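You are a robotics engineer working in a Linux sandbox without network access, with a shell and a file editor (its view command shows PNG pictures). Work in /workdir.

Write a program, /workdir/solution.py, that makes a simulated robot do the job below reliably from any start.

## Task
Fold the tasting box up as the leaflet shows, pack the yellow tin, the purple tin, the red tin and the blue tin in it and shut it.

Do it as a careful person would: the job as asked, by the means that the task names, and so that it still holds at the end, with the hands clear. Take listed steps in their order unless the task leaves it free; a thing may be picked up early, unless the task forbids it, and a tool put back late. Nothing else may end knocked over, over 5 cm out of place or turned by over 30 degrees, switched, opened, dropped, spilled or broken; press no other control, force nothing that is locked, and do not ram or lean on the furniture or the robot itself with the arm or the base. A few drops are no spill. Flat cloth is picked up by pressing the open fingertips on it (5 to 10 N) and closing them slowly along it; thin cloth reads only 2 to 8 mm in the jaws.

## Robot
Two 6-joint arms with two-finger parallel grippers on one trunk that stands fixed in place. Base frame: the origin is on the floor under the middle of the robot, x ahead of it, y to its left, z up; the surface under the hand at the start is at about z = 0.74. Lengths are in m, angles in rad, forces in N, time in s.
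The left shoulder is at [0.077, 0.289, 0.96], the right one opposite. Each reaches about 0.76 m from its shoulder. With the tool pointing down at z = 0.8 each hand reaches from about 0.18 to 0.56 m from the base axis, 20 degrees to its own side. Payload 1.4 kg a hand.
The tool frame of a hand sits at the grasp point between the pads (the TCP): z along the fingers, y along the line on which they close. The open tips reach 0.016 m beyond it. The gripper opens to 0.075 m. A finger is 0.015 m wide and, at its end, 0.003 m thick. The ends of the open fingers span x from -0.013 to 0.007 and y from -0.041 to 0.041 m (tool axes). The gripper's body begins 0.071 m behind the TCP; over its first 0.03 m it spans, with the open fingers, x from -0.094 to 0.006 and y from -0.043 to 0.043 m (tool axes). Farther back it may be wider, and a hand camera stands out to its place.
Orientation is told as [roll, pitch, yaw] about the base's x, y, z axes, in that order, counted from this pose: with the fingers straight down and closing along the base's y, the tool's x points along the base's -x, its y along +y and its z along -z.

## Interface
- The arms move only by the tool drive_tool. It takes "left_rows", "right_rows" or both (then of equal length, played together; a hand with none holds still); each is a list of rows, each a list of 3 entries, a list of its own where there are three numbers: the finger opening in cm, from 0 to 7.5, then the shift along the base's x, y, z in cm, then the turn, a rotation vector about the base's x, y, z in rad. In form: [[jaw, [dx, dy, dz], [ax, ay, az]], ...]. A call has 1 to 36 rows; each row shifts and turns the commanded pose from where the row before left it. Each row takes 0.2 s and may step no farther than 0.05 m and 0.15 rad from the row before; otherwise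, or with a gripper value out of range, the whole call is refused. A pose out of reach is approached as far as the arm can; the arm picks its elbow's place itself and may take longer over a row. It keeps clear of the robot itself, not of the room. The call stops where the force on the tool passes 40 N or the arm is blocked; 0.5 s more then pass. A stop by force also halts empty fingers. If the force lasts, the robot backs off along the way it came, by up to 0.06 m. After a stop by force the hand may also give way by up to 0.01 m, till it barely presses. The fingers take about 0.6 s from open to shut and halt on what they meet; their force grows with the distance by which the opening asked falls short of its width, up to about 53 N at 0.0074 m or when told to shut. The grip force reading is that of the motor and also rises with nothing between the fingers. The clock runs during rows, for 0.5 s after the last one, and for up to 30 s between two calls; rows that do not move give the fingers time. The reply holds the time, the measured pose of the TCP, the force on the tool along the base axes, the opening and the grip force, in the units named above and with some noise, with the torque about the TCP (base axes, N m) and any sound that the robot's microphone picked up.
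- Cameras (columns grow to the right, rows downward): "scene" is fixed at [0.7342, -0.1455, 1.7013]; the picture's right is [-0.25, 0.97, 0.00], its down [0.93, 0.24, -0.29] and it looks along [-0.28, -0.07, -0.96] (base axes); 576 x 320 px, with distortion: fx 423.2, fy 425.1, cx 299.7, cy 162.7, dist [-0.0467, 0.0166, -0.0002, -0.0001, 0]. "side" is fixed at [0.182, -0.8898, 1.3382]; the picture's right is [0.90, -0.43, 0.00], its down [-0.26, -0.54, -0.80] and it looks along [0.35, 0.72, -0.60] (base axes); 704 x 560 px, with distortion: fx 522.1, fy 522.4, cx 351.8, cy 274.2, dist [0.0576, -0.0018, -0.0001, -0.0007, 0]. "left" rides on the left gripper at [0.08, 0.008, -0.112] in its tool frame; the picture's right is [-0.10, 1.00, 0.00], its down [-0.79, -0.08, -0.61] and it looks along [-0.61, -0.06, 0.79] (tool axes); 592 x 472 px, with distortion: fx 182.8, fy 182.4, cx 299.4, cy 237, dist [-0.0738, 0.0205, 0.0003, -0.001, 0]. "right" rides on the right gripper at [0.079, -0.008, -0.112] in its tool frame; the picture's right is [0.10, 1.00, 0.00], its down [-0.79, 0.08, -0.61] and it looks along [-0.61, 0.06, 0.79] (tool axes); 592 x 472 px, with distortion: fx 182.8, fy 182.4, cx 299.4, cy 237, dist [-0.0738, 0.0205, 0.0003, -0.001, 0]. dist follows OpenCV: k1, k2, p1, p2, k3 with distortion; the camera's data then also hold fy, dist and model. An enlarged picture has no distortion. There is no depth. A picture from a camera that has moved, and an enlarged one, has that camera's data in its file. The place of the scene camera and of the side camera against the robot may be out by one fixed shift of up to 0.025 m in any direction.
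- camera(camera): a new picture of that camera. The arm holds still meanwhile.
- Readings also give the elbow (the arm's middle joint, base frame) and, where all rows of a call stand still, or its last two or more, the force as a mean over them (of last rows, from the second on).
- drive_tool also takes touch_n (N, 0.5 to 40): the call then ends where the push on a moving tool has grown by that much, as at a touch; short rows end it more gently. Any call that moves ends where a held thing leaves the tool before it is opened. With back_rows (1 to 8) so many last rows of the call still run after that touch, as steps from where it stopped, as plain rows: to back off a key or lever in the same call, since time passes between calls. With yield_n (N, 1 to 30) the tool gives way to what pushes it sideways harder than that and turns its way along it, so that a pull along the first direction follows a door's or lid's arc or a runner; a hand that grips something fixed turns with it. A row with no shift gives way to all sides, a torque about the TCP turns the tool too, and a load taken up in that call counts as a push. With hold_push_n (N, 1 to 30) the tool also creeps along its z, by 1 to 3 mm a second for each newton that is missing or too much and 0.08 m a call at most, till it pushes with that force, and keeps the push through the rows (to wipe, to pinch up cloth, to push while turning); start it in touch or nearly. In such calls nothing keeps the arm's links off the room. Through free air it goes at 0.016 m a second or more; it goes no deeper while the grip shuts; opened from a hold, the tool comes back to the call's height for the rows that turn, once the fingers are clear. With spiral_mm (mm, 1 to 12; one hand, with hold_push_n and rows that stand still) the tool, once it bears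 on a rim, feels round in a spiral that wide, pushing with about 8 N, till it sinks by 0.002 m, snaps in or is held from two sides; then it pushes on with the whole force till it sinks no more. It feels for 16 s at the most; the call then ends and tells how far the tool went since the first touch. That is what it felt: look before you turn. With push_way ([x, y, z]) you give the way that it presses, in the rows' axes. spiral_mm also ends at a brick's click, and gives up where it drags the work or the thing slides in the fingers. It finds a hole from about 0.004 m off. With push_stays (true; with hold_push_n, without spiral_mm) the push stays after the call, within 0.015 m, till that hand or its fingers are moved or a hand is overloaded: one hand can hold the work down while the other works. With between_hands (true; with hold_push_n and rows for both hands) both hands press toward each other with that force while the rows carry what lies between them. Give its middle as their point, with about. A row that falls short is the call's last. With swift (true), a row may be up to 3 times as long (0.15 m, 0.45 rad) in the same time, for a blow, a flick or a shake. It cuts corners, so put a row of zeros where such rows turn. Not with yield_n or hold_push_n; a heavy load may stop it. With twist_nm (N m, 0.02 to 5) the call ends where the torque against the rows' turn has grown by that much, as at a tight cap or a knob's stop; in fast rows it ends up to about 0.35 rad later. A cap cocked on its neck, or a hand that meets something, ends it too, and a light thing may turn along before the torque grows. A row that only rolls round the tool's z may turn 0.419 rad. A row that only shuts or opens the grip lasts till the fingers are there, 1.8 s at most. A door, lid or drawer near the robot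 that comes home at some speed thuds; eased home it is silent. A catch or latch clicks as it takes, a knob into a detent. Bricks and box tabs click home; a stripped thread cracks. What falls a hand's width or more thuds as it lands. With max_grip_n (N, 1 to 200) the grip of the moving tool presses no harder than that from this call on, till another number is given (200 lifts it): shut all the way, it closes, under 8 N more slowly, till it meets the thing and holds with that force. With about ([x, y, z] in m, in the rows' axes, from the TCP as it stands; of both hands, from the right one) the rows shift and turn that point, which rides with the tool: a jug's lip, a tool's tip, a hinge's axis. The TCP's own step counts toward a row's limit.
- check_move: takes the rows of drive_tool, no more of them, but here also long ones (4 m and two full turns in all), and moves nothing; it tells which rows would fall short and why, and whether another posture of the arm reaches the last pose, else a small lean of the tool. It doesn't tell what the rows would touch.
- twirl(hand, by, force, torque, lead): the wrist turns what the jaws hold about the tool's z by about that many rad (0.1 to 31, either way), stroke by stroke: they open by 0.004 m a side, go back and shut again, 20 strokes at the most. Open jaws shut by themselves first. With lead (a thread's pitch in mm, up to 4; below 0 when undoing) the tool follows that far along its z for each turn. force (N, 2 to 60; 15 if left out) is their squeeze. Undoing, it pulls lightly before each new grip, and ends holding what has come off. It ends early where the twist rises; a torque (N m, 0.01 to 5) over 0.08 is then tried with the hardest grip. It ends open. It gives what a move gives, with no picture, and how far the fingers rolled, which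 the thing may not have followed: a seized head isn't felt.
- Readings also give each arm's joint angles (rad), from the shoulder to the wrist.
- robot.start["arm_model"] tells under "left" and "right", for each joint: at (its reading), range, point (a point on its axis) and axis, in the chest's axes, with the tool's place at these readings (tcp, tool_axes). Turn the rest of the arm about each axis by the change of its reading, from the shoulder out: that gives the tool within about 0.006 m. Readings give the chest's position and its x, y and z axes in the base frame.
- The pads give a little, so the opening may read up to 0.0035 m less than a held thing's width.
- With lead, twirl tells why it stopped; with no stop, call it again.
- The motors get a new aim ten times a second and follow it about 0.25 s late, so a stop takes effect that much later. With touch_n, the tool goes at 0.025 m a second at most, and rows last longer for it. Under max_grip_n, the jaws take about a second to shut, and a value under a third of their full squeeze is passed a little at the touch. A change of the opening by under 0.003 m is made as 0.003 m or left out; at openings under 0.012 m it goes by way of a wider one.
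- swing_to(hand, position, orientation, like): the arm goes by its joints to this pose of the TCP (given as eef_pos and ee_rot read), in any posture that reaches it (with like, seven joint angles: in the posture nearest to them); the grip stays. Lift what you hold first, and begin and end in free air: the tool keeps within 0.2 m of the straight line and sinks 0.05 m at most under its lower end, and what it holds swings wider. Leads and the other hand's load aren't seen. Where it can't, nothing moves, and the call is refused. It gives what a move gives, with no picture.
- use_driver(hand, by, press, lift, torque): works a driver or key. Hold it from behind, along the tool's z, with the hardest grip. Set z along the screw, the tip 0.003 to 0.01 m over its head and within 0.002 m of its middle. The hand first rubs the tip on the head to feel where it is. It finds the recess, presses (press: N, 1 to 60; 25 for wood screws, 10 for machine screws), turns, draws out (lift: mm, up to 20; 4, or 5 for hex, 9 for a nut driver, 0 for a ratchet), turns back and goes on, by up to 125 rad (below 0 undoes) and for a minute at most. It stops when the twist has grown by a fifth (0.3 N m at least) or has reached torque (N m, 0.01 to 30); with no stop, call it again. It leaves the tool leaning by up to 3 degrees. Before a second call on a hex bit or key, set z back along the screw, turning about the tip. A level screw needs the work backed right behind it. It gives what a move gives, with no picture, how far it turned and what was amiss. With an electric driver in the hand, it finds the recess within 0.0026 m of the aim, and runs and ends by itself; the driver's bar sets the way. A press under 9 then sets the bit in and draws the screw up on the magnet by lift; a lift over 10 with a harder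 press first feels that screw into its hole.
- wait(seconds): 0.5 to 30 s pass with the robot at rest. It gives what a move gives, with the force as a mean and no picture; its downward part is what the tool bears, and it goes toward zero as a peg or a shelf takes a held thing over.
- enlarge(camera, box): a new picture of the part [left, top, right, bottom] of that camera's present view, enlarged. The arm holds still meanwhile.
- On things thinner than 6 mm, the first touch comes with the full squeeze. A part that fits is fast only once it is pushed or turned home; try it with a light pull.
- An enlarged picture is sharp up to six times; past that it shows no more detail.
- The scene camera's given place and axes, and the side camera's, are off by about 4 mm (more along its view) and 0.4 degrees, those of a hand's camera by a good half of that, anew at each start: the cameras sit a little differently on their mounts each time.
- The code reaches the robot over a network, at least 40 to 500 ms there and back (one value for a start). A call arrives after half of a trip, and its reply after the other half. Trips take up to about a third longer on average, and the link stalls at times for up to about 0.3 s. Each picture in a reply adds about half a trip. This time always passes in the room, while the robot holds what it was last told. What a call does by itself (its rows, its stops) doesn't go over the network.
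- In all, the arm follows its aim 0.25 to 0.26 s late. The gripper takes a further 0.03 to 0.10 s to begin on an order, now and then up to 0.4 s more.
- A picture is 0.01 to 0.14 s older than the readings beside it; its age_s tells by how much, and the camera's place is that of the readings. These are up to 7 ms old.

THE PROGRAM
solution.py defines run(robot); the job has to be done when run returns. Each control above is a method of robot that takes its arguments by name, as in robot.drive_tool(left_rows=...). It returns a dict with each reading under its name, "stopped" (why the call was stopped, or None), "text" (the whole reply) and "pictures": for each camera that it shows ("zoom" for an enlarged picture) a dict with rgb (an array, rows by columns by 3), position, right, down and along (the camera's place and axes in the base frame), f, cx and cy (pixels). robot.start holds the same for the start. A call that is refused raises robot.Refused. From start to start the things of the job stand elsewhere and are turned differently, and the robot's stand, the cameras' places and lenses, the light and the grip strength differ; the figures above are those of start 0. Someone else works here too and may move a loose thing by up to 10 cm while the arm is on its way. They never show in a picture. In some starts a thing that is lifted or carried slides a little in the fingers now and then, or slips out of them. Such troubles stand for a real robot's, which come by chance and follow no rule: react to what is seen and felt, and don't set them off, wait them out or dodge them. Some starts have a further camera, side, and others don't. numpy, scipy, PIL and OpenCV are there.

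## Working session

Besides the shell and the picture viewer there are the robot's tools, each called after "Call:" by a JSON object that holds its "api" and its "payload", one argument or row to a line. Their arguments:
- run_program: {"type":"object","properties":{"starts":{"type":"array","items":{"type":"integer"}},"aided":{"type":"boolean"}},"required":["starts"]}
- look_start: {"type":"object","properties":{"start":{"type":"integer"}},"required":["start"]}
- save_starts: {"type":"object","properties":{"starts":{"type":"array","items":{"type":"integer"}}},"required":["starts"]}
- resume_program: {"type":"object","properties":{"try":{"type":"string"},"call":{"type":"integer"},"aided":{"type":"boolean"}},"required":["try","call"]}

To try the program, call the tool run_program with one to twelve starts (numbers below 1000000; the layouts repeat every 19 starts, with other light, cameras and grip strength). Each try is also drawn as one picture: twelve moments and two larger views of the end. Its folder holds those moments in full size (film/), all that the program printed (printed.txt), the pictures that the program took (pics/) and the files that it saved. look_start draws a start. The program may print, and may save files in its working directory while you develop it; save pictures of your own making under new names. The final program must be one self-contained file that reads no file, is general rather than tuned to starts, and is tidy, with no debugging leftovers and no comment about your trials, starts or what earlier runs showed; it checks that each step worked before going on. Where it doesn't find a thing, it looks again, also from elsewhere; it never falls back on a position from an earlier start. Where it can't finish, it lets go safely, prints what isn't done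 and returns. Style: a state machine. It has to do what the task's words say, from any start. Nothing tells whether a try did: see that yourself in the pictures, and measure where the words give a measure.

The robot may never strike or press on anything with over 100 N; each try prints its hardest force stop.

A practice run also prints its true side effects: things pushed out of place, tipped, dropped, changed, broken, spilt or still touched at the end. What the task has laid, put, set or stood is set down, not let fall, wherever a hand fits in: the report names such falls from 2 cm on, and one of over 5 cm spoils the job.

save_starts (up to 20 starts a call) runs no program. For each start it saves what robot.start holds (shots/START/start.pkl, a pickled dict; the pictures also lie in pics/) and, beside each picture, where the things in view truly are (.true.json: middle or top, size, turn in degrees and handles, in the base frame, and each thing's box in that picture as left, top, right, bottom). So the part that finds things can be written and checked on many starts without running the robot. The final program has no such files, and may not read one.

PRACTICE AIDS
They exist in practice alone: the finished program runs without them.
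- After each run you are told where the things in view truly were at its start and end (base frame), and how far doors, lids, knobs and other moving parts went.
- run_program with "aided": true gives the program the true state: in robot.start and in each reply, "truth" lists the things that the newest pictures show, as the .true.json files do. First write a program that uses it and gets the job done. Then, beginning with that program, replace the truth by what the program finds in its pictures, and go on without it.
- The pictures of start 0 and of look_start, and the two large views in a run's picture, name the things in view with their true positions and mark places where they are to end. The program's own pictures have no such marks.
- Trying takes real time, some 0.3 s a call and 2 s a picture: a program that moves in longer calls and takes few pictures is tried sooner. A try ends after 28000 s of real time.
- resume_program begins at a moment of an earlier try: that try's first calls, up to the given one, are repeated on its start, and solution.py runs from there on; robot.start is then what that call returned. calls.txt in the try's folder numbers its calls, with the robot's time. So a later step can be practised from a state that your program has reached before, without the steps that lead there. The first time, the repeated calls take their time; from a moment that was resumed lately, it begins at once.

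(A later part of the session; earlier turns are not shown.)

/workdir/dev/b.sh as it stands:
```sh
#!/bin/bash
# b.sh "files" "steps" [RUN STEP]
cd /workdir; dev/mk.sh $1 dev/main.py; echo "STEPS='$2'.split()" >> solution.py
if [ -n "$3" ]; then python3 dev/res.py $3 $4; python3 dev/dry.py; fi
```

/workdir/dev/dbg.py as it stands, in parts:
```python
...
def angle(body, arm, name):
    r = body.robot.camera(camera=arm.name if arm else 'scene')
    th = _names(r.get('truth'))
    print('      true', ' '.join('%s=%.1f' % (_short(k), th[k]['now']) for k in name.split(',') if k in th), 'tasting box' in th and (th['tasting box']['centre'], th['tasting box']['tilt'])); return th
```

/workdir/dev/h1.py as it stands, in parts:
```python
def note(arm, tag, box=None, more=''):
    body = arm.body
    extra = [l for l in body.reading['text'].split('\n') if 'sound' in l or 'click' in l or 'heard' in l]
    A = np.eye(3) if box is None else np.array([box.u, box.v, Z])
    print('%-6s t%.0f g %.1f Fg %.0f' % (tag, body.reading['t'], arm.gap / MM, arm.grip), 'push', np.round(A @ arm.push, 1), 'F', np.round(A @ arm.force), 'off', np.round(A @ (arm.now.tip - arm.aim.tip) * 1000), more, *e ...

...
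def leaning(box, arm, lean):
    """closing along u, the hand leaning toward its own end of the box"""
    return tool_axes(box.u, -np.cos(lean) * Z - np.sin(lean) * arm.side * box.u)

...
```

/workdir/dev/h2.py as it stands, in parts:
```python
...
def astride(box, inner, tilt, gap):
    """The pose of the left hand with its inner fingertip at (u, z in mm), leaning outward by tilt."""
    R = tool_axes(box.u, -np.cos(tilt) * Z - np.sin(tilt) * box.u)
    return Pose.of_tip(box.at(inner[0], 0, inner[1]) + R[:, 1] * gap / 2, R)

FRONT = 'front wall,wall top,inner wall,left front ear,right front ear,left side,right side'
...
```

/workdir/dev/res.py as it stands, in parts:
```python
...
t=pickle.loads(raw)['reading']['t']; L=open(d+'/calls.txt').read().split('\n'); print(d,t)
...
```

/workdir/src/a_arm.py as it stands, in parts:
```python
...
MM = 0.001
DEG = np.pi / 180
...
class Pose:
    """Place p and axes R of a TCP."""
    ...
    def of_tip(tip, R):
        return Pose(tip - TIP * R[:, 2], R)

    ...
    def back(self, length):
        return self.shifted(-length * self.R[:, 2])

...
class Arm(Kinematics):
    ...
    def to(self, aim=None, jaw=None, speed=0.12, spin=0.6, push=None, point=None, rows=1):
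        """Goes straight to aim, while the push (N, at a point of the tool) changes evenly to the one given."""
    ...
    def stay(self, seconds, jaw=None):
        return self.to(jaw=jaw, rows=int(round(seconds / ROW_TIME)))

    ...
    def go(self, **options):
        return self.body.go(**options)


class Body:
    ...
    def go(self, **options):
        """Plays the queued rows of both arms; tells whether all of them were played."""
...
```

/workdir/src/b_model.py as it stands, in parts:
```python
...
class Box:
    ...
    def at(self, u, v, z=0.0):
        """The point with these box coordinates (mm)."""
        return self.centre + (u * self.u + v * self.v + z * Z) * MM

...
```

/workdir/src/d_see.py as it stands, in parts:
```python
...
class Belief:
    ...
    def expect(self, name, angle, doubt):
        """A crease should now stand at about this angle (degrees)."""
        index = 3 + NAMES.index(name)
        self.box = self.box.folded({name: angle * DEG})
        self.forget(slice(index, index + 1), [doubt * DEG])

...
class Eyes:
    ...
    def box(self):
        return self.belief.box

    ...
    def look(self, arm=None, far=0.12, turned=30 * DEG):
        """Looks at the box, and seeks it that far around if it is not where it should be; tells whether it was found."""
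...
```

```bash
cd /workdir && cat dev/h1.py
```

```text
def note(arm, tag, box=None, more=''):
    body = arm.body
    extra = [l for l in body.reading['text'].split('\n') if 'sound' in l or 'click' in l or 'heard' in l]
    A = np.eye(3) if box is None else np.array([box.u, box.v, Z])
    print('%-6s t%.0f g %.1f Fg %.0f' % (tag, body.reading['t'], arm.gap / MM, arm.grip), 'push', np.round(A @ arm.push, 1), 'F', np.round(A @ arm.force), 'off', np.round(A @ (arm.now.tip - arm.aim.tip) * 1000), more, *extra)

def show(arm, cr, tag):
    a, z, r = cr.read(arm.now, arm.gap)
    print('%-6s t%.0f a %.1f z %.1f psi %.1f g %.1f Fg %.0f F %.0f %.0f' % (tag, arm.body.reading['t'], a / MM, z / MM, r / DEG, arm.gap / MM, arm.grip, arm.force @ cr.out, arm.force[2]))

FLAPS = {'right side': (0, 81.5, 50, 1), 'left side': (0, -81.5, 50, -1), 'inner wall': (134, 10, 52.5, 1), 'tuck': (-284.5, 0, 42.8, -1),
         'right wing': (-222, 77.5, 41.5, 1), 'left wing': (-222, -77.5, 41.5, -1)}
def crease_of(box, name):
    u, v, length, flip = FLAPS[name]; out = PANEL[name].out
    return Crease(box.at(u, v), out[0] * box.u + out[1] * box.v, length * MM, flip)

LEVEL = -2.5 * DEG
SLIDING = 0.35
def land(arm, pose, press, point=TIP * Z):
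    for attempt in range(3):
        if arm.to(pose, speed=0.016).to(push=-press * Z, point=point).go():
            return
    raise Trouble('cannot press')

def leaning(box, arm, lean):
    """closing along u, the hand leaning toward its own end of the box"""
    return tool_axes(box.u, -np.cos(lean) * Z - np.sin(lean) * arm.side * box.u)

def begin(body, eyes):
    body.left.swing(Pose([0.28, 0.28, 0.92], DOWN)); body.right.swing(Pose([0.33, -0.15, 0.93], DOWN)).go()
    eyes.belief.forget(Belief.BOX, [0.02, 0.02, 0.1])
    eyes.look(None, 0.24, 64 * DEG); eyes.look(body.right)

def between(box, goal, share):
    return box.place(*(box.centre + share * (goal.centre - box.centre))[:2], box.yaw + share * wrap(goal.yaw - box.yaw))

def drag_track(arm, box, goal, spots):
    best = (-np.inf, None)
    for rank, (u, lean) in enumerate((u, lean) for lean in (10, 25, 40) for u in spots):
        track = [Pose.of_tip(each.at(u, 0, 3), leaning(between(box, goal, 0.5), arm, lean * DEG)) for each in (between(box, goal, t) for t in np.linspace(0, 1, 9))]
        merit = min(1, arm.room([track[0].shifted(0.04 * Z)] + track[::4])) - 0.02 * rank
        if merit > best[0]: best = (merit, track)
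    return best

def drag(body, eyes, goal):
    L, R = body.arms; box = eyes.box; press = 8
    tracks = {R: drag_track(R, box, goal, (-170, -110, -230, -50))[1]}
    R.swing(tracks[R][0].shifted(0.05 * Z), jaw=0).go(max_grip_n=10)
    merit, track = drag_track(L, box, goal, (110, 150, 60))
    if merit > 0.1:
        tracks[L] = track; L.swing(track[0].shifted(0.05 * Z), jaw=0)
    else:
        goal = goal.place(*goal.centre[:2], box.yaw); tracks[R] = drag_track(R, box, goal, (-50, -110, 0))[1]
    for arm, track in tracks.items():
        arm.to(track[0].shifted(0.05 * Z)).to(track[0].shifted(0.01 * Z), speed=0.08)
    body.go(max_grip_n=10)
    for arm, track in tracks.items():
        arm.to(track[0], speed=0.016).to(push=-press * Z)
    body.go()
    starts = {arm: arm.now.tip - track[0].tip for arm, track in tracks.items()}
    rows = int(max(track[0].distance(track[1])[0] for track in tracks.values()) / 0.012) + 1
    for arm, track in tracks.items():
        note(arm, 'down', box)
        way = track[-1].tip - track[-2].tip
        pull = SLIDING * press * way / (np.linalg.norm(way) + 0.5 * MM)
        for pose in track[1:]:
            arm.to(pose.shifted(starts[arm] * [1, 1, 0]), push=pull - press * Z, rows=rows, speed=9)
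    body.go()
    for arm in tracks:
        note(arm, 'drag', box); arm.to(push=arm.push + arm.shortfall(3) * [1, 1, 0], rows=3)
    body.go()
    for arm in tracks:
        note(arm, 'drag', box); arm.to(arm.now, push=-2 * Z, rows=3).to(push=0).rise(0.09)
    body.go()
    eyes.belief.moved(0.008, 3 * DEG, (*goal.centre[:2], goal.yaw))

WORK = (0.35, -0.07, 88 * DEG)
def place(body, eyes):
    for attempt in range(4):
        box = eyes.box; goal = box.place(*WORK)
        if np.linalg.norm(goal.centre - box.centre) < 0.01 and abs(goal.yaw - box.yaw) < 4 * DEG:
            break
        drag(body, eyes, goal); eyes.look(body.left)
    body.left.swing(Pose([0.28, 0.22, 0.92], DOWN)).go()

def meet_edge(arm, cr, inside, reach, gap, press):
    """Sets the hand down astride the flap and closes till the outer pad is on its edge; corrects the crease by the touch."""
    level = -np.arcsin(CARD / gap) - 1 * DEG
    arm.to(cr.pose(inside, 0.011, level, gap), jaw=gap, speed=0.07).go(max_grip_n=200)
    miss = inside - cr.read(arm.now, gap)[0]
    land(arm, cr.pose(inside + miss / 2, CARD - MM, level, gap), press, cr.finger(gap, 0.55)); show(arm, cr, 'down')
    inside, height, _ = cr.read(arm.now, gap)
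    cr.place = cr.place + (height - CARD) * Z
    gap = min(gap - 4 * MM, reach + inside + MM)
    while gap > reach - 12 * MM:
        arm.to(cr.pose(inside, CARD - MM / 2, level, gap), jaw=gap, point=cr.finger(gap, 0.6), rows=2).go()
        if arm.grip > 3:
            return True
        gap -= 3.5 * MM
    return False

def first_lift(arm, cr, top):
    L = cr.length; start = min(19 * MM, OPEN - L - 6 * MM)
    if meet_edge(arm, cr, start, L, min(OPEN, L + start + 9 * MM), 24):
        g = arm.gap; inside = cr.read(arm.now, g)[0]
        n = int(top / DEG * 0.9)
        for t in np.arange(1, n + 1) / n:
            arm.to(cr.pose(inside - 2 * MM * t, CARD, LEVEL + t * (top - LEVEL), g - t * (4 * MM) * (top / (20 * DEG)) ** 2), jaw=L - 10 * MM, spin=9, push=-24 * Z, point=cr.finger(g, min(1, 0.7 + 3 * t)))
        arm.stay(1.2).go(max_grip_n=15); show(arm, cr, 'roll')
    inside, _, roll = cr.read(arm.now, arm.gap)
    arm.to(cr.pose(inside + 4 * MM, CARD + 2 * MM, roll, OPEN), jaw=OPEN, push=0, rows=3).to(arm.eased(cr.pose(start, 0.06, LEVEL, OPEN))).go(max_grip_n=200)

def lift_flap(eyes, arm, name, top=23 * DEG):
    for attempt in range(4):
        arm.swing(arm.eased(crease_of(eyes.box, name).pose(20 * MM, 0.07, LEVEL, OPEN)), jaw=OPEN).go(max_grip_n=200)
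        eyes.look(arm)
        if eyes.box.folds[name] > 7 * DEG:
            return
        first_lift(arm, crease_of(eyes.box, name), top)
        eyes.belief.expect(name, 12, 7); eyes.belief.moved()
    raise Trouble(name)

def lift_sides(body, eyes):
    lift_flap(eyes, body.right, 'left side'); lift_flap(eyes, body.right, 'right side')

def hold_down(arm, box, u, v, lean, press):
    pose = Pose.of_tip(box.at(u, v, 3), leaning(box, arm, lean))
    arm.swing(pose.shifted(0.09 * Z), jaw=0).to(pose.shifted(0.009 * Z), speed=0.08).go(max_grip_n=10)
    land(arm, pose, press)
    arm.to(arm.aim.shifted((arm.now.tip - arm.aim.tip) * [0.5, 0.5, 0]))

def crease_moment(angle):
    """N m that a crease as wide as the box needs to bend to this angle for the first time."""
    return 0.35 * min(angle, 7 * DEG + 0.42 * angle)

def push_over(arm, holder, cr, axes, rest, top, gap=0.055):
    """Places are (inside the crease, height over its middle); pushes are (inward, downward)."""
    point, hold, radius = cr.finger(gap, -1), holder.push, cr.length - 16 * MM
    def pose(place):
        return Pose.of_tip(cr.place - place[0] * cr.out + (place[1] + CARD / 2) * Z - axes[:, 1] * cr.flip * gap / 2, axes)
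    def reached():
        tip = arm.now.p + arm.now.R @ point - cr.place
        return np.array([-tip @ cr.out, tip[2] - CARD / 2])
    def step(place, push, rows=1):
        arm.to(pose(place), push=-push[0] * cr.out - push[1] * Z, point=point, rows=rows, speed=9)
        holder.to(push=hold + 0.5 * push[0] * cr.out, rows=rows)
    def face(radius, angle):
        return np.array([-radius * np.cos(angle) - CARD / 2 * np.sin(angle), radius * np.sin(angle) - CARD / 2 * np.cos(angle)])
    def tell(tag):
        got = reached()
        print('   %s got %.0f %.0f (r %.0f th %.0f) push %.1f %.1f' % (tag, *(got / MM), np.hypot(*got) / MM, (np.arctan2(got[1], -got[0]) + np.arcsin(CARD / 2 / np.hypot(*got))) / DEG, -arm.push @ cr.out, -arm.push[2]), 'F', np.round([arm.force @ cr.out, arm.force[2]]), 'off', np.round((arm.now.tip - arm.aim.tip) @ np.array([-cr.out, Z]).T / MM))
    edge = face(cr.length, rest)
    if rest < 40 * DEG:
        start = np.array([edge[0] - 9 * MM, 0])
        arm.to(pose(start + [0, 0.05]), jaw=gap).to(pose(start + [0, 0.01]), speed=0.08).go(max_grip_n=200)
        land(arm, pose(start - [0, 2 * MM]), 3, point); tell('landed')
        cr.place = cr.place + (reached()[1] - 1 * MM) * Z
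        step([edge[0], 2 * MM], [2, 0], 3)
        depth = edge[1] - 2 * MM
        for angle in np.linspace(rest, np.arcsin(min(1, (radius + depth) / cr.length)), 9)[1:]:
            step(face(cr.length, angle) - [0, depth], [4.5, 0])
    else:
        start = np.array([min(edge[0], 0) - 12 * MM, radius])
        arm.to(pose(start + [0, 0.04]), jaw=gap).to(pose(start), speed=0.08).go(max_grip_n=200)
    inward = crease_moment(90 * DEG) / radius * 0.65
    step([-2 * MM, radius], [inward, 4], 6); arm.go(); tell('upright')
    inward -= 0.13 / MM * max(0, reached()[0] + 2 * MM)
    for attempt in range(6):
        step([12 * MM, radius - MM], [inward, 2], 4); arm.go(); tell('past')
        if reached()[0] > 7 * MM:
            break
        inward += 1.2
    inward += 0.13 / MM * (12 * MM - reached()[0])
    radius = np.hypot(*reached()); first = np.arctan2(reached()[1], -reached()[0]) + CARD / 2 / radius
    for angle in np.linspace(first, top, 10)[1:]:
        place = face(radius, angle); across = np.interp(angle, [first, top], [inward, 4])
        push = [across, np.clip((crease_moment(angle) - across * place[1]) / place[0], 2, 18)]
        step(place, push)
    arm.go(); tell('over')
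    for attempt in range(2):
        got = reached(); place = np.array([got[0], got[0] * np.tan(np.pi - top) - CARD / 2 / np.cos(top)])
        push[1] = np.clip(push[1] + 0.6 / MM * (got[1] - place[1]), 4, 24)
        step(place, push, 2); step(place, push, 7); arm.go(); tell('over')
    angle_(arm.body, arm, 'left side,right side,left wing,right wing,tuck')
    for share in np.linspace(1, 0, 9)[1:]:
        step(face(radius, 90 * DEG + share * (top - 90 * DEG)), share * np.array(push))
    arm.by(0.008 * cr.out).by(0.05 * Z).go()
angle_ = angle

def raise_side(body, eyes, name, v):
    L, R = body.arms; box = eyes.box
    cr = crease_of(box, name); cr.place = cr.place - 0.015 * box.u
    axes = tool_axes(cr.flip * cr.out, np.sin(25 * DEG) * box.u - np.cos(25 * DEG) * Z)
    R.swing(Pose.of_tip(cr.place + 0.01 * cr.out + 0.075 * Z - 0.01 * box.u, axes), jaw=0.055).go(max_grip_n=200)
    hold_down(L, box, 27, v, 42 * DEG, 28)
    eyes.look(R); box = eyes.box; cr = crease_of(box, name); cr.place = cr.place - 0.015 * box.u
    push_over(R, L, cr, axes, box.folds[name], 155 * DEG)
    eyes.belief.moved(); eyes.belief.expect(name, 91, 10)
    for e in ('front', 'back'): eyes.belief.expect(name.replace('side', e + ' ear'), -30, 12)
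    R.swing(Pose.of_tip(box.at(-50, 0, 100), axes)); L.to(push=0).to(L.aim.back(0.02)).rise(0.06).go(); eyes.look(R)

def side1(body, eyes): raise_side(body, eyes, 'right side', 0)
def side2(body, eyes): raise_side(body, eyes, 'left side', 45)
```

```bash
cd /workdir && cat dev/h2.py dev/dbg.py dev/main.py dev/p.sh
```

```text
def ear_pose(box, name, angle, flip, lean):
    """The pose of a hand that holds an ear at this angle by its top edge; it leans toward the ear's end by lean."""
    panel = PANEL[name]; up = PANEL[panel.parent].out
    F, t = box.folded({name: angle}).frames()[name]
    tip = panel.crease + (0.033 - 0.018 * np.tan(lean)) * panel.out + 0.007 * up
    return Pose.of_tip(F @ tip + t, F @ tool_axes(flip * Z, -up - np.tan(lean) * panel.out))

def ears(body, eyes, end):
    pusher, holder = (body.right, body.left) if end == 'back' else (body.left, body.right)
    box = eyes.box
    if holder is body.left:
        pusher.swing(Pose.of_tip(box.at(-130, 0, 120), leaning(box, pusher, 10 * DEG)), jaw=0)
        holder.swing(Pose.of_tip(box.at(110, 0, 110), leaning(box, holder, 15 * DEG)), jaw=OPEN).go(max_grip_n=200); eyes.look(holder)
        hold_down(holder, eyes.box, 55, 40, 35 * DEG, 18)
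    else:
        pusher.to(push=0).to(pusher.aim.back(0.02)).rise(0.08).swing(Pose.of_tip(box.at(150, 0, 120), leaning(box, pusher, 10 * DEG))).go()
        hold_down(holder, eyes.box, -32, 15, 20 * DEG, 18)
    for hand in ('left', 'right'):
        name = '%s %s ear' % (hand, end); top = 147 * DEG
        def held():
            return eyes.box.folded({hand + ' side': min(86 * DEG, eyes.box.folds[hand + ' side'] + 3 * DEG)})
        def path(first, flip, leans, count=8):
            return [ear_pose(held(), name, a, flip, leans) for a in np.linspace(first, top, count)]
        def merit(way):
            poses = path(*way)
            gap = held().gap(pusher.balls(poses[-1], CARD), [hand + ' side'])
            return min(1, pusher.room([poses[0].back(0.025)] + poses, 0.02), 1 + gap / 0.004) - abs(way[0] - rest) / 2
        rest = eyes.box.folds[name]
        ways = [(rest + f * DEG, flip, l * DEG) for f in (0, 15, 30, 40, 50, 58) for l in (0, 12, -12, 24) for flip in (1, -1)]
        way = max(ways, key=merit); print(name, way[0] / DEG, way[1], way[2] / DEG, merit(way))
        def start():
            return Pose.of_tip(ear_pose(eyes.box, name, eyes.box.folds[name], *way[1:]).tip, path(*way)[0].R)
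        gap = 0.04 + 0.03 * np.sin(way[0] - rest)
        pusher.swing(pusher.eased(start().back(0.045)), jaw=gap).go(max_grip_n=200); eyes.look(pusher)
        pusher.to(pusher.eased(start().back(0.04))).to(start(), speed=0.06).go()
        poses = path(*way, int((top - way[0]) / (7 * DEG)) + 2)
        pusher.to(poses[0], jaw=0, rows=6).go(max_grip_n=25); note(pusher, 'pinch')
        for pose in poses[1:]:
            pusher.to(pose, spin=9)
        pusher.stay(4).go(); note(pusher, 'top', box)
        angle(body, pusher, name + ',%s side' % hand)
        for a in np.linspace(top, 88 * DEG, 7)[1:]:
            pusher.to(ear_pose(held(), name, a, *way[1:]), spin=0.7)
        pusher.stay(0.4, jaw=0.03).to(pusher.eased(pusher.aim.back(0.025))).rise(0.03).go(max_grip_n=200)
        eyes.belief.expect(name, 86, 10); eyes.belief.expect(hand + ' side', eyes.box.folds[hand + ' side'] / DEG, 4); eyes.look(holder)
def ears1(body, eyes): ears(body, eyes, 'back')
def ears2(body, eyes): ears(body, eyes, 'front')

def lift_inner(body, eyes):
    L, R = body.arms
    L.swing(Pose([0.26, 0.26, 0.92], DOWN), jaw=0); R.to(push=0).to(R.aim.back(0.05)).by(0.05 * Z).go()
    lift_flap(eyes, R, 'inner wall', 38 * DEG)
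    hold_down(R, eyes.box, -30, 15, 20 * DEG, 25)

def astride(box, inner, tilt, gap):
    """The pose of the left hand with its inner fingertip at (u, z in mm), leaning outward by tilt."""
    R = tool_axes(box.u, -np.cos(tilt) * Z - np.sin(tilt) * box.u)
    return Pose.of_tip(box.at(inner[0], 0, inner[1]) + R[:, 1] * gap / 2, R)

FRONT = 'front wall,wall top,inner wall,left front ear,right front ear,left side,right side'
def sweep(body, eyes):
    L, R = body.arms
    L.swing(astride(eyes.box, (190, 60), 38 * DEG, 0), jaw=0).go(max_grip_n=200); eyes.look(L); box = eyes.box
    L.to(astride(box, (200, 12), 36 * DEG, 0), speed=0.08).go()
    land(L, astride(box, (198, 1), 36 * DEG, 0), 2, TIP * Z); note(L, 'down', box)
    L.to(astride(box, (180, 2), 36 * DEG, 0), push=-1 * Z - 2 * box.u, speed=0.04)
    for inner, tilt, gap, push in [((166, 14), 40, 0, (-3.5, 0.5)), ((150, 36), 48, 0, (-3.5, 0.6)), ((128, 62), 55, 25, (-3.3, 0.5)), ((101, 80), 55, 50, (-2.8, -0.8)), ((72, 79), 55, 50, (-2.2, -1.4))]:
        L.to(astride(box, inner, tilt * DEG, gap * MM), jaw=gap * MM, push=push[0] * box.u + push[1] * Z, speed=0.04, spin=0.35)
    L.go(); note(L, 'sweep', box); angle(body, L, FRONT)

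def front(body, eyes):
    L, R = body.arms; box = eyes.box
    for inner, tilt, gap, push in [((46, 65), 40, 49, (-3, -3)), ((44, 52), 24, 43, (-3, -5)), ((46, 39), 8, 38, (-3, -6)), ((59, 24), 0, 24, (-2, -4))]:
        L.to(astride(box, inner, tilt * DEG, gap * MM), jaw=gap * MM, push=push[0] * box.u + push[1] * Z, speed=0.04, spin=0.35).go(); note(L, 'sweep', box)
        angle(body, L, FRONT)
    L.to(astride(box, (73, 20), 0, 10 * MM), jaw=0, push=-2 * box.u - 2 * Z, rows=8).go(max_grip_n=35); note(L, 'shut', box); angle(body, L, FRONT)
    L.stay(2).go(); note(L, 'shut', box)
    L.to(push=0, jaw=0.03, rows=4).go(max_grip_n=200); note(L, 'open', box)
    L.to(L.aim.back(0.05)).to(Pose.of_tip(box.at(130, 0, 110), leaning(box, L, 15 * DEG))).go()
    for n in FRONT.split(','): eyes.belief.expect(n, 90, 3)
    eyes.look(L); angle(body, L, FRONT)


# ---- development helpers
import pickle
np.set_printoptions(precision=3, suppress=True, linewidth=170)
_go = Body.go
def _loud_go(self, **o):
    ok = _go(self, **o)
    if not ok:
        print('STOP t%.0f' % self.reading['t'], self.reading['stopped'], [l[:200] for l in self.reading['text'].split('\n') if not l.startswith(('left_', 'right_', 't:', 'chest', 'left joints', 'right joints'))])
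    return ok
Body.go = _loud_go
_queue = Arm.queue
_warned = [0, np.zeros(3)]
def _loud_queue(self, aim, jaw, push, point):
    _queue(self, aim, jaw, push, point)
    o = self.body.other(self); A = self.balls(aim, max(jaw, min(self.gap, 0.02)))
    g = (self.margin(aim), gap_to_trunk(A), gap_between(A, o.balls(o.aim, o.jaw)))
    if (g[0] < 0.0 or g[1] < 0.025 or g[2] < 0.012) and _warned[0] < 12 and np.linalg.norm(aim.tip - _warned[1]) > 0.01:
        _warned[0] += 1; _warned[1] = aim.tip; print('!!', self.name, aim.tip, np.array(g), self.joints(aim))
Arm.queue = _loud_queue
LOG = []
def truth(body, cam='scene', tag='', zoom=None, say=True):
    if zoom is not None:
        p = body.robot.start['pictures'].get(cam) or body.robot.camera(camera=cam)['pictures'][cam]
        q = np.array(zoom[0]) - p['position']; z = q @ p['along']; H, W = p['rgb'].shape[:2]
        x, y = p['cx'] + p['f'] * (q @ p['right']) / z, p['cy'] + p['f'] * (q @ p['down']) / z; w = p['f'] * zoom[1] / z
        r = body.robot.enlarge(camera=cam, box=[int(max(0, x - w * W / H)), int(max(0, y - w)), int(min(W, x + w * W / H)), int(min(H, y + w))])
    else:
        r = body.robot.camera(camera=cam)
    th = {t['name'].replace('tasting box ', ''): t for t in r['truth']}
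    b = th.get('tasting box')
    if say: print('  TRUE', tag, 't%.0f' % body.reading['t'], b and (b['centre'], b['yaw'] - 90, b['tilt']), ' '.join('%s=%.0f' % (''.join(w[0] for w in k.split()), t['now']) for k, t in th.items() if 'now' in t and abs(t['now']) > 0.5))
    LOG.append(dict(tag=tag, cam=cam, reply=r, reading={k: v for k, v in body.reading.items() if k != 'pictures'}, push=[a.push for a in body.arms])); pickle.dump(LOG, open('log.pkl', 'wb'))
    return th, r['truth']
def true_box(things):
    t = [t for t in things if t['name'] == 'tasting box'][0]
    return Box(t['centre'][0], t['centre'][1], (t['yaw'] - 90) * DEG)
def _short(k): return ''.join(w[0] for w in k.split())
def _pack(b): return dict(errors=b.errors.copy(), spread=b.spread.copy(), box=(*b.box.centre[:2], b.box.yaw, dict(b.box.folds)))
def _unpack(d):
    b = Belief(); b.errors, b.spread, b.box = d['errors'], d['spread'], Box(*d['box']); return b
def _picture(self, camera):
    r = self.body.robot.camera(camera=camera); self.truth = r.get('truth')
    LOG.append(0)
    pickle.dump(dict(cam=camera, reply=r, reading={k: v for k, v in self.body.reading.items() if k not in ('pictures', 'truth')}, push=[(a.push, a.point) for a in self.body.arms],
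                     belief=_pack(self.belief), mounts=dict(self.mounts), greys=dict(self.greys)), open('look%03d.pkl' % (len(LOG) + BASE[0]), 'wb'))
    return r['pictures'][camera]
Eyes.picture = _picture
BASE = [0]; FIX = [True]
def _names(T): return {t['name'].replace('tasting box ', '').replace('lid wing', 'wing').replace('lid flap', 'tuck'): t for t in T or []}
def _report(self, arm, loose):
    b = self.box; th = _names(self.truth); t = th.get('tasting box')
    print('  look%d %s q%.2f' % (len(LOG) + BASE[0], arm.name[0] if arm else 's', self.share), '%.3f %.3f %.0f' % (*b.centre[:2], b.yaw / DEG), 'err %.0f %.0f %.0f tilt %.0f' % (*((b.centre - t['centre'])[:2] * 1000), wrap(b.yaw - (t['yaw'] - 90) * DEG) / DEG, t['tilt']) if t else '',
          ' '.join('%s=%.0f~%.0f/%s' % (_short(k), b.folds[k] / DEG, self.belief.doubt(k) / DEG, '%.0f' % th[k]['now'] if k in th else '?') for k in b.folds if k != 'base' and (k in loose or k in th and abs(th[k]['now'] - b.folds[k] / DEG) > 4)))
_look = Eyes.look
def _loud_look(self, arm=None, *a, **k):
    loose = [n for n in NAMES if self.belief.doubt(n) > 4 * DEG]
    ok = _look(self, arm, *a, **k); _report(self, arm, loose)
    if FIX[0]:
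        for n, t in _names(self.truth).items():
            if 'now' in t and n in NAMES and abs(t['now'] - self.box.folds[n] / DEG) > 4: self.belief.expect(n, t['now'], 1.5)
    return ok
Eyes.look = _loud_look
def save(name, body, eyes, **extra):
    d = dict(belief=_pack(eyes.belief), mounts=eyes.mounts, greys=eyes.greys, n=len(LOG) + BASE[0],
             arms=[(a.aim.p, a.aim.R, a.command.p, a.command.R, a.jaw, a.push, a.point, a.offset) for a in body.arms], reading={k: v for k, v in body.reading.items() if k not in ('pictures', 'truth')}, extra=extra)
    pickle.dump(d, open('save_%s.pkl' % name, 'wb')); print('SAVED', name, 't%.1f' % body.reading['t'])
def load(blob, body, eyes):
    import base64
    d = pickle.loads(base64.b64decode(blob)); BASE[0] = d['n']; body.reading = d['reading']
    eyes.belief, eyes.mounts, eyes.greys = _unpack(d['belief']), d['mounts'], d['greys']
    for a, (p, R, cp, cR, a.jaw, a.push, a.point, a.offset) in zip(body.arms, d['arms']): a.aim, a.command = Pose(p, R), Pose(cp, cR)
    return d['extra']
def angle(body, arm, name):
    r = body.robot.camera(camera=arm.name if arm else 'scene')
    th = _names(r.get('truth'))
    print('      true', ' '.join('%s=%.1f' % (_short(k), th[k]['now']) for k in name.split(',') if k in th), 'tasting box' in th and (th['tasting box']['centre'], th['tasting box']['tilt'])); return th

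RESUME = None
def run(robot):
    body = Body(robot); eyes = Eyes(body); todo = [globals()[n] for n in STEPS]
    if RESUME:
        load(RESUME[1], body, eyes); todo = todo[STEPS.index(RESUME[0]) + 1:]
    for step in todo:
        step(body, eyes); save(step.__name__, body, eyes)
#!/bin/bash
# p.sh RUN [head lines] [width]
cut -c1-${3:-150} /workdir/runs/$1*/printed.txt | head -${2:-200}
```

```bash
cd /workdir && cat dev/res.py dev/dry.py dev/mk.sh dev/mont.py dev/looks.py && ls runs | tail -8 && ls runs/041*/ runs/041*/pics | head -80 && tail -32 runs/041*/printed.txt | cut -c1-220 && tail -30 runs/041*/calls.txt | cut -c1-160
```

```text
# res.py RUN NAME: appends the saved state to solution.py and tells the call number to resume from
import sys,glob,pickle,base64,re
d=glob.glob(f'/workdir/runs/{sys.argv[1]}*')[0]; raw=open(f'{d}/save_{sys.argv[2]}.pkl','rb').read()
open('/workdir/solution.py','a').write(f'\nRESUME=({sys.argv[2]!r},{base64.b64encode(raw)!r})\n')
t=pickle.loads(raw)['reading']['t']; L=open(d+'/calls.txt').read().split('\n'); print(d,t)
for i,l in enumerate(L):
    m=re.findall(r'\d+\.\d+',l)
    if m and -0.3<float(m[0])-t<2.5: print(l[:100])
# runs the resumed solution without contact or vision: tells of poses out of reach and near collisions
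import sys, pickle, numpy as np, runpy, io, contextlib, base64
from scipy.spatial.transform import Rotation as Ro
import os; os.makedirs('/tmp/dry',exist_ok=True); os.chdir('/tmp/dry')
g={}; exec(open('/workdir/solution.py').read(),g)
class Fake:
    class Refused(Exception): pass
    def __init__(s):
        s.start=pickle.loads(base64.b64decode(g['RESUME'][1]))['reading']; s.s=dict(s.start); s.n=0; s.p=0
    def drive_tool(s,left_rows=None,right_rows=None,**k):
        s.s=dict(s.s); s.n+=1; n=0
        for h,rows in(('left',left_rows),('right',right_rows)):
            if not rows: continue
            assert len(rows)<=36
            for j,d,a in rows: assert 0<=j<=7.5 and np.linalg.norm(d)<=5 and np.linalg.norm(a)<=0.15,(j,d,a)
            arm=getattr(B[0],h); q=arm.joints(arm.aim); P=arm.pose(q-arm.offset-g['JOINT_FLEX']*(arm.torques(q,arm.aim,g['HAND_WEIGHT'],g['HAND_MIDDLE'])-arm.torques(q,arm.aim,arm.push,arm.point)))
            s.s[h+'_eef_pos']=P.p.tolist(); s.s[h+'_ee_rot']=Ro.from_matrix(P.R@g['DOWN']).as_euler('xyz').tolist(); s.s[h+'_finger_gap']=max(j/100,0.003); s.s[h+'_grip_force']=10; n=len(rows)
        s.s['t']+=0.2*n+0.5; s.s['text']=''
        return s.s
    def camera(s,camera): s.p+=1; return s.s
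    def wait(s,seconds): return s.s
B=[]; _i=g['Body'].__init__
def init(self,r): B.append(self); _i(self,r)
g['Body'].__init__=init
def look(self,*a,**k): f.p+=1; return True
g['Eyes'].look=look
f=Fake(); o=io.StringIO()
try:
    with contextlib.redirect_stdout(o): g['run'](f)
finally:
    L=[l for l in o.getvalue().split('\n') if not l.startswith(('close','down','roll','drawn','   lag','      true'))]; print('\n'.join(L[:30])); print('dry: calls',f.n,'pics',f.p,'t',round(f.s['t']))
#!/bin/bash
cd /workdir; cat src/a_arm.py src/b_model.py src/c_box.py src/d_see.py dev/dbg.py "$@" > solution.py
import sys, glob, cv2, numpy as np
# usage: mont.py out cols width files...
out=sys.argv[1]; cols=int(sys.argv[2]); W=int(sys.argv[3]); fs=sys.argv[4:]
ims=[]
for f in fs:
    im=cv2.imread(f); im=cv2.resize(im,(W,int(im.shape[0]*W/im.shape[1])),interpolation=cv2.INTER_AREA if W<im.shape[1] else cv2.INTER_CUBIC)
    im=(255*(im/255.)**0.7).astype(np.uint8)
    cv2.putText(im,f.split('/')[-1][:-4],(3,14),0,0.5,(0,255,255),1); ims.append(im)
H=max(i.shape[0] for i in ims)
ims=[np.vstack([i,np.zeros((H-i.shape[0],W,3),np.uint8)]) for i in ims]
while len(ims)%cols: ims.append(ims[0]*0)
cv2.imwrite(out,np.vstack([np.hstack(ims[i:i+cols]) for i in range(0,len(ims),cols)]))
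# looks.py RUN cols width n n n: replays logged looks (suffix t: with the true folds)
import sys, json, glob, pickle, time
src=''.join(open('/workdir/'+f).read() for f in('src/a_arm.py','src/b_model.py','src/c_box.py','src/d_see.py','dev/dbg.py'))
exec(src); exec(open('/workdir/dev/vlib.py').read().split('\n',2)[2])
def restore(path):
    e=pickle.load(open(path,'rb')); body=Body(Stub(e['reading'])); eyes=Eyes(body)
    eyes.belief,eyes.mounts,eyes.greys=_unpack(e['belief']),e['mounts'],e['greys']; eyes.truth=e['reply'].get('truth')
    for a,(f,p) in zip(body.arms,e['push']): a.push,a.point=f,p; a.correct(eyes.belief.offset(a))
    eyes.picture=lambda cam:e['reply']['pictures'][cam]
    return e,body,eyes,getattr(body,e['cam'],None)
def true_folds(e): return {k:t['now']*DEG for k,t in _names(e['reply'].get('truth',[])).items() if 'now' in t}
if __name__=='__main__':
    d=glob.glob(f'/workdir/runs/{sys.argv[1]}*')[0]; ims=[]
    for n in sys.argv[4:]:
        e,body,eyes,arm=restore(f'{d}/look{int(n.rstrip("tr")):03d}.pkl')
        if n.endswith('t'):
            for k,a in true_folds(e).items(): eyes.belief.expect(k,a/DEG,0.3)
        t0=time.time(); eyes.look(arm); v=eyes.seen; print('   %.1f s'%(time.time()-t0))
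        if n.endswith('r'): DEBUG.clear()
        v.rgb=v.rgb*min(1.6,150/np.median(v.rgb[...,0])); im=draw(v)[:760 if arm else 640]; cv2.putText(im,n,(10,40),0,1.2,(0,255,255),2); ims.append(im)
    tile(ims,int(sys.argv[2]),w=int(sys.argv[3]))
034_start7
035_start7
036_start7
037_start7
038_start7
039_start7
040_start7
041_start7
runs/041_start7/:
calls.txt
film
film.png
look013.pkl
look014.pkl
look015.pkl
look016.pkl
look017.pkl
look018.pkl
look019.pkl
look020.pkl
look021.pkl
look022.pkl
look023.pkl
look024.pkl
look025.pkl
pics
printed.txt
save_ears1.pkl
save_ears2.pkl
save_front.pkl
save_lift_inner.pkl
save_sweep.pkl
solution.py

runs/041_start7/pics:
090_right.json
090_right.png
092_left.json
092_left.png
097_right.json
097_right.png
104_right.json
104_right.png
106_left.json
106_left.png
109_right.json
109_right.png
115_right.json
115_right.png
117_left.json
117_left.png
123_left.json
123_left.png
130_left.json
130_left.png
132_right.json
132_right.png
135_left.json
135_left.png
141_left.json
141_left.png
143_right.json
143_right.png
147_right.json
147_right.png
158_right.json
158_right.png
163_left.json
163_left.png
167_left.json
167_left.png
169_left.json
169_left.png
171_left.json
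171_left.png
173_left.json
173_left.png
176_left.json
176_left.png
178_left.json
178_left.png
182_left.json
182_left.png
183_left.json
183_left.png
  look20 l q0.99 0.358 -0.073 84 err -6 1 -1 tilt 0 
pinch  t240 g 2.2 Fg 52 push [0. 0. 0.] F [-2.  1.  0.] off [-3. -2.  1.] 
top    t249 g 2.4 Fg 28 push [0. 0. 0.] F [1. 1. 1.] off [2. 2. 0.] 
      true rfe=146.3 rs=86.9 ([0.364, -0.074, 0.741], 0)
  look21 r q0.77 0.358 -0.073 84 err -6 1 -1 tilt 0 rfe=86~2/85
SAVED ears2 t253.6
  look22 r q0.95 0.358 -0.071 85 err -6 3 -0 tilt 0 
down   t266 a 15.7 z 2.4 psi -2.7 g 74.5 Fg 0 F -4 24
roll   t279 a -6.4 z 4.3 psi 38.8 g 43.5 Fg 12 F 5 20
  look23 r q0.84 0.357 -0.075 84 err -7 2 -0 tilt 0 iw=15~2/14
SAVED lift_inner t289.8
  look24 l q0.90 0.358 -0.077 84 err -6 0 -0 tilt 0 
down   t296 g 0.0 Fg 41 push [ 0.  0. -2.] F [1. 3. 3.] off [-1.  1. -0.] 
sweep  t301 g 49.7 Fg 0 push [-2.2  0.  -1.4] F [3. 1. 2.] off [-1.  1. -0.] 
      true fw=90.0 wt=7.0 iw=22.5 lfe=89.6 rfe=89.6 ls=85.8 rs=86.1 ([0.364, -0.077, 0.741], 0)
SAVED sweep t300.7
sweep  t303 g 49.7 Fg 0 push [-3.  0. -3.] F [3. 3. 4.] off [-1.  1.  2.] 
      true fw=90.6 wt=42.4 iw=32.6 lfe=92.0 rfe=91.8 ls=85.8 rs=86.0 ([0.364, -0.077, 0.741], 0)
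sweep  t304 g 42.9 Fg 0 push [-3.  0. -5.] F [5. 4. 2.] off [-1.  0.  1.] 
      true fw=90.6 wt=60.5 iw=35.2 lfe=94.1 rfe=94.1 ls=86.0 rs=86.1 ([0.364, -0.078, 0.741], 0)
sweep  t306 g 38.1 Fg 1 push [-3.  0. -6.] F [4. 1. 6.] off [-2.  0.  2.] 
      true fw=90.6 wt=69.0 iw=46.6 lfe=94.6 rfe=94.6 ls=86.8 rs=86.8 ([0.364, -0.078, 0.741], 0)
STOP t308 stopped in row 2 (left hand): the held thing left the tool; the commanded pose is now the measured one ['stopped in row 2 (left hand): the held thing left the tool; the commanded pose is now the measured one']
sweep  t308 g 22.7 Fg 4 push [0. 0. 0.] F [-0. -1.  0.] off [0. 0. 0.] 
      true fw=89.8 wt=83.1 iw=60.4 lfe=91.8 rfe=91.8 ls=88.6 rs=88.6 ([0.362, -0.076, 0.742], 0)
shut   t311 g 13.8 Fg 30 push [-2.  0. -2.] F [3. 0. 8.] off [-9.  0. 15.] 
      true fw=89.9 wt=84.9 iw=78.0 lfe=89.6 rfe=89.6 ls=89.5 rs=89.5 ([0.362, -0.083, 0.741], 0)
shut   t314 g 13.8 Fg 30 push [-2.  0. -2.] F [3. 1. 9.] off [-9.  0. 15.] 
open   t315 g 29.7 Fg 0 push [0. 0. 0.] F [-2. -1.  2.] off [-11.  -5.   8.] 
  look25 l q0.61 0.358 -0.057 84 err -3 22 -1 tilt 0 fw=90~1/51 wt=90~3/46 iw=90~3/43
      true fw=51.4 wt=46.4 iw=43.4 lfe=86.9 rfe=86.9 ls=89.5 rs=89.5 ([0.361, -0.079, 0.741], 0)
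SAVED front t317.4
117 268.1 s drive_tool
118 269.2 s drive_tool
119 277.2 s drive_tool
120 278.7 s drive_tool
121 281.5 s drive_tool
122 282.4 s drive_tool
123 282.7 s camera
124 287.5 s drive_tool
125 289.8 s drive_tool
126 292.3 s drive_tool
127 292.5 s camera
128 294.2 s drive_tool
129 295.9 s drive_tool
130 300.7 s drive_tool
131 300.9 s camera
132 302.6 s drive_tool
133 302.8 s camera
134 304.5 s drive_tool
135 304.7 s camera
136 306.3 s drive_tool
137 306.5 s camera
138 308.2 s drive_tool
139 308.4 s camera
140 310.8 s drive_tool
141 311.1 s camera
142 313.9 s drive_tool
143 315.4 s drive_tool
144 317.4 s drive_tool
145 317.6 s camera
146 318.7 s camera
```

View /workdir/start0/pics/000_scene.png

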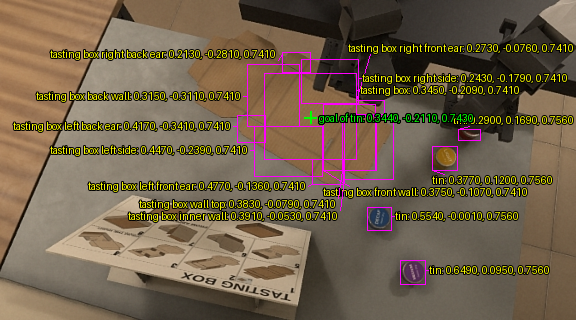

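View /workdir/start0/pics/000_side.png

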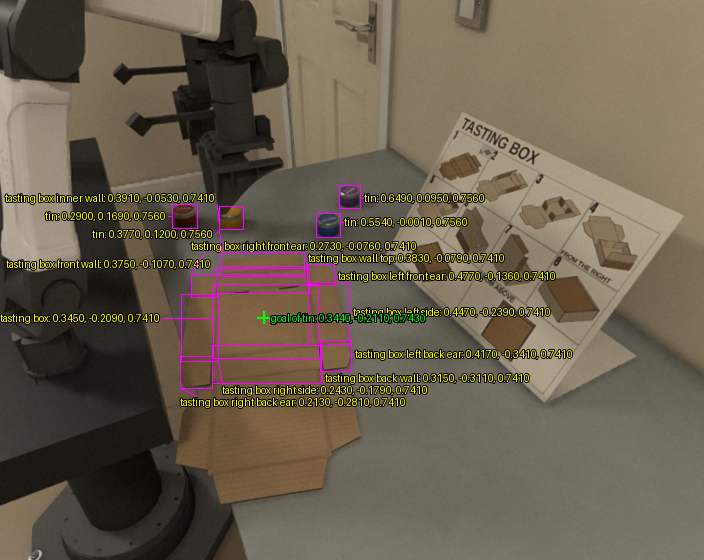

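```bash
cd /workdir && cat > dev/h3.py <<'EOF'
def tipz(L, box):
    p = L.now; t = p.tip - p.R[:, 1] * L.gap / 2 - box.centre
    return 'inner %.0f %.0f' % (t @ box.u / MM, t[2] / MM)
def front(body, eyes):
    L, R = body.arms; box = eyes.box
    for inner, tilt, gap, push in [((66, 89), 55, 50, (-2, -0.5)), ((43, 68), 42, 56, (-3, -3)), ((39, 53), 24, 52, (-3, -5)), ((42, 38), 8, 47, (-2, -6)), ((52, 23), 0, 36, (0, -6))]:
        L.to(astride(box, inner, tilt * DEG, gap * MM), jaw=gap * MM, push=push[0] * box.u + push[1] * Z, speed=0.04, spin=0.35).go(); note(L, 'sweep', box, tipz(L, box))
        angle(body, L, FRONT)
    for inner, tilt, gap, push in [((61, 17), 0, 22, (0, -4)), ((67, 15), -3, 16, (0, -1)), ((73, 15), -6, 0, (0, 1))]:
        L.to(astride(box, inner, tilt * DEG, max(gap, 10) * MM), jaw=gap * MM, push=push[0] * box.u + push[1] * Z, rows=5).go(); note(L, 'shut', box, tipz(L, box))
        angle(body, L, FRONT)
    L.stay(2).go(); note(L, 'shut', box); angle(body, L, FRONT)
    L.to(push=-20 * Z).stay(1).go(); note(L, 'down', box, tipz(L, box)); angle(body, L, FRONT)
    L.to(push=0).to(jaw=0.03, rows=4).go(max_grip_n=200); note(L, 'open', box)
    L.to(L.aim.back(0.05)).to(Pose.of_tip(box.at(130, 0, 110), leaning(box, L, 15 * DEG))).go()
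    for n in FRONT.split(','): eyes.belief.expect(n, 90, 3)
    eyes.look(L); angle(body, L, FRONT)
EOF
dev/b.sh "dev/h1.py dev/h2.py dev/h3.py" "begin place lift_sides side1 side2 ears1 ears2 lift_inner sweep front" 041 sweep | tail -12
```

```text
sweep  t303 g 56.0 Fg 10 push [-3.  0. -3.] F [3. 1. 2.] off [-0.  0.  0.] inner 43 68
sweep  t304 g 52.0 Fg 10 push [-3.  0. -5.] F [3. 1. 2.] off [-0. -0.  0.] inner 39 53
sweep  t306 g 47.0 Fg 10 push [-2.  0. -6.] F [3. 1. 2.] off [-0. -0.  0.] inner 42 38
sweep  t307 g 36.0 Fg 10 push [ 0.  0. -6.] F [3. 1. 2.] off [-0.  0.  0.] inner 52 23
shut   t308 g 22.0 Fg 10 push [ 0.  0. -4.] F [3. 1. 2.] off [-0.  0.  0.] inner 61 17
shut   t310 g 16.0 Fg 10 push [ 0.  0. -1.] F [3. 1. 2.] off [ 0.  0. -0.] inner 67 15
shut   t311 g 3.0 Fg 10 push [0. 0. 1.] F [3. 1. 2.] off [ 0.  0. -0.] inner 77 15
shut   t314 g 3.0 Fg 10 push [0. 0. 1.] F [3. 1. 2.] off [ 0.  0. -0.] 
open   t318 g 30.0 Fg 10 push [0. 0. 0.] F [3. 1. 2.] off [ 0.  0. -0.] 
SAVED front t319.9

dry: calls 12 pics 12 t 320
```

Call:
{"api": "resume_program", "payload": {
  "try": "041_start7",
  "call": 131,
  "aided": true
}}

```text
start 7: the program ran to its end; ended at 329 s after 24 calls; force stops 0; side effects: none; picture: runs/042_start7/film.png
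truly, at the start (base frame, m): tasting box middle [0.398, -0.071, 0.741], turned 160.0 degrees; tin middle [0.63, 0.222, 0.756], turned 114.0 degrees; tasting box inside top [0.397, -0.072, 0.743], turned 160.0 degrees; tin middle [0.432, 0.213, 0.756], turned -101.0 degrees; tin middle [0.398, 0.382, 0.756], turned 32.0 degrees; tin middle [0.54, 0.317, 0.756], turned -172.0 degrees; tasting box right side middle [0.297, -0.034, 0.741], turned to -0.0 degrees (shut 90.0, open 0.0); tasting box right back ear middle [0.261, -0.134, 0.741], turned to 0.0 degrees (shut 90.0, open 0.0); tasting box right front ear middle [0.334, 0.067, 0.741], turned to -0.0 degrees (shut 90.0, open 0.0); tasting box back wall middle [0.361, -0.171, 0.741], turned to -0.0 degrees (shut 90.0, open 0.0); tasting box front wall middle [0.434, 0.03, 0.741], turned to -0.0 degrees (shut 90.0, open 0.0); tasting box right lid wing middle [0.235, -0.237, 0.741], turned to 0.0 degrees (shut 90.0, open 0.0); tasting box wall top middle [0.444, 0.056, 0.741], turned to -0.0 degrees (shut 90.0, open 0.0); tasting box inner wall middle [0.453, 0.083, 0.741], turned to -0.0 degrees (shut 90.0, open 0.0); tasting box lid middle [0.327, -0.267, 0.741], turned to -0.0 degrees (shut 90.0, open 0.0); tasting box left side middle [0.498, -0.107, 0.741], turned to -0.0 degrees (shut 90.0, open 0.0)
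truly, at the end (base frame, m): tasting box middle [0.362, -0.075, 0.742], turned 174.0 degrees; tin middle [0.63, 0.222, 0.756], turned 114.0 degrees; tasting box inside top [0.362, -0.077, 0.743], turned 174.0 degrees; tin middle [0.432, 0.213, 0.756], turned -101.0 degrees; tin middle [0.398, 0.382, 0.756], turned 32.0 degrees; tin middle [0.54, 0.317, 0.756], turned -172.0 degrees; tasting box right back ear middle [0.3, -0.15, 0.767], turned to 84.3 degrees (shut 90.0, open 0.0); tasting box back wall middle [0.351, -0.181, 0.742], turned to -0.0 degrees (shut 90.0, open 0.0); tasting box right side middle [0.281, -0.067, 0.767], turned to 90.0 degrees (shut 90.0, open 0.0); tasting box wall top middle [0.373, 0.036, 0.784], turned to 51.2 degrees (shut 90.0, open 0.0); tasting box left back ear middle [0.407, -0.161, 0.767], turned to 84.8 degrees (shut 90.0, open 0.0); tasting box inner wall middle [0.371, 0.011, 0.793], turned to 64.5 degrees (shut 90.0, open 0.0); tasting box left side middle [0.443, -0.084, 0.767], turned to 89.9 degrees (shut 90.0, open 0.0); tasting box front wall middle [0.372, 0.021, 0.761], turned to 52.2 degrees (shut 90.0, open 0.0); tasting box left front ear middle [0.422, -0.001, 0.767], turned to 87.3 degrees (shut 90.0, open 0.0); tasting box right front ear middle [0.318, 0.009, 0.767], turned to 87.4 degrees (shut 90.0, open 0.0)
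truly, parts that move: tasting box right side turns from 90 (shut) to 0 (open) degrees: -0 at the start, -0 to 90.8 on the way, 90 at the end; tasting box right back ear turns from 90 (shut) to 0 (open) degrees: 0 at the start, -32.4 to 145.7 on the way, 84.3 at the end; tasting box right front ear turns from 90 (shut) to 0 (open) degrees: -0 at the start, -32.4 to 146.3 on the way, 87.4 at the end; tasting box back wall turns from 90 (shut) to 0 (open) degrees: -0 at the start, -0.5 to 2.3 on the way, -0 at the end; tasting box front wall turns from 90 (shut) to 0 (open) degrees: -0 at the start, -0.1 to 90.6 on the way, 52.2 at the end; tasting box right lid wing turns from 90 (shut) to 0 (open) degrees: 0 at the start, 0 to 0 on the way, 0 at the end; tasting box wall top turns from 90 (shut) to 0 (open) degrees: -0 at the start, -0.1 to 96.4 on the way, 51.2 at the end; tasting box inner wall turns from 90 (shut) to 0 (open) degrees: -0 at the start, -0.1 to 111.8 on the way, 64.5 at the end
sweep  t302 g 49.7 Fg 0 push [-2.   0.  -0.5] F [ 2. -3. -1.] off [ 1.  1. -4.] inner 67 84
      true fw=90.5 wt=7.7 iw=22.9 lfe=90.0 rfe=90.0 ls=85.8 rs=86.1 ([0.364, -0.077, 0.741], 0)
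sweep  t304 g 55.6 Fg 0 push [-3.  0. -3.] F [ 3. -2.  1.] off [-1.  0.  2.] inner 42 70
      true fw=90.6 wt=37.4 iw=34.8 lfe=91.6 rfe=91.5 ls=85.8 rs=86.0 ([0.364, -0.077, 0.741], 0)
sweep  t306 g 51.6 Fg 0 push [-3.  0. -5.] F [3. 2. 4.] off [-4. -0.  0.] inner 35 54
      true fw=90.6 wt=59.6 iw=35.0 lfe=94.0 rfe=93.9 ls=86.0 rs=86.1 ([0.364, -0.077, 0.741], 0)
sweep  t308 g 46.7 Fg 0 push [-2.  0. -6.] F [2. 2. 4.] off [-6. -1. -0.] inner 36 38
      true fw=90.6 wt=70.9 iw=43.3 lfe=94.7 rfe=94.7 ls=87.0 rs=87.0 ([0.364, -0.077, 0.741], 0)
sweep  t310 g 35.9 Fg 1 push [ 0.  0. -6.] F [-1. -1.  4.] off [-5.  0. -5.] inner 47 18
      true fw=88.4 wt=96.4 iw=47.4 lfe=89.9 rfe=90.0 ls=90.0 rs=90.0 ([0.364, -0.077, 0.741], 0)
shut   t312 g 22.4 Fg 4 push [ 0.  0. -4.] F [-1. -1.  5.] off [-0. -1. -0.] inner 60 17
      true fw=89.0 wt=92.3 iw=68.5 lfe=89.6 rfe=89.6 ls=90.0 rs=90.0 ([0.364, -0.077, 0.741], 0)
STOP t314 stopped in row 4 (left hand): the held thing left the tool; the commanded pose is now the measured one ['stopped in row 4 (left hand): the held thing left the tool; the commanded pose is now the measured one']
shut   t314 g 14.6 Fg 5 push [0. 0. 0.] F [0. 0. 0.] off [0. 0. 0.] inner 68 17
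      true fw=89.3 wt=71.8 iw=101.2 lfe=89.6 rfe=89.6 ls=90.0 rs=90.0 ([0.363, -0.079, 0.742], 0)
shut   t316 g 8.6 Fg 53 push [0. 0. 1.] F [4. 2. 1.] off [-4. -2.  8.] inner 70 23
      true fw=90.5 wt=68.2 iw=111.8 lfe=89.9 rfe=89.9 ls=90.0 rs=90.0 ([0.364, -0.081, 0.745], 2)
shut   t319 g 8.6 Fg 54 push [0. 0. 1.] F [4. 2. 2.] off [-4. -2.  8.] 
      true fw=90.5 wt=68.2 iw=111.8 lfe=89.9 rfe=89.9 ls=90.0 rs=90.0 ([0.364, -0.081, 0.745], 2)
down   t322 g 8.9 Fg 54 push [  0.   0. -20.] F [ 2. -0. 20.] off [-7. -2. -0.] inner 66 15
      true fw=90.5 wt=70.5 iw=109.6 lfe=90.0 rfe=90.0 ls=90.0 rs=90.0 ([0.364, -0.084, 0.741], 0)
open   t325 g 30.0 Fg 0 push [0. 0. 0.] F [ 0. -1.  1.] off [-6. -2.  3.] 
  look25 l q0.68 0.359 -0.053 84 err -3 22 0 tilt 0 fw=85~1/52 wt=90~3/51 iw=90~3/64
      true fw=52.2 wt=51.2 iw=64.5 lfe=87.3 rfe=87.4 ls=89.9 rs=90.0 ([0.362, -0.075, 0.742], 0)
SAVED front t327.2
```

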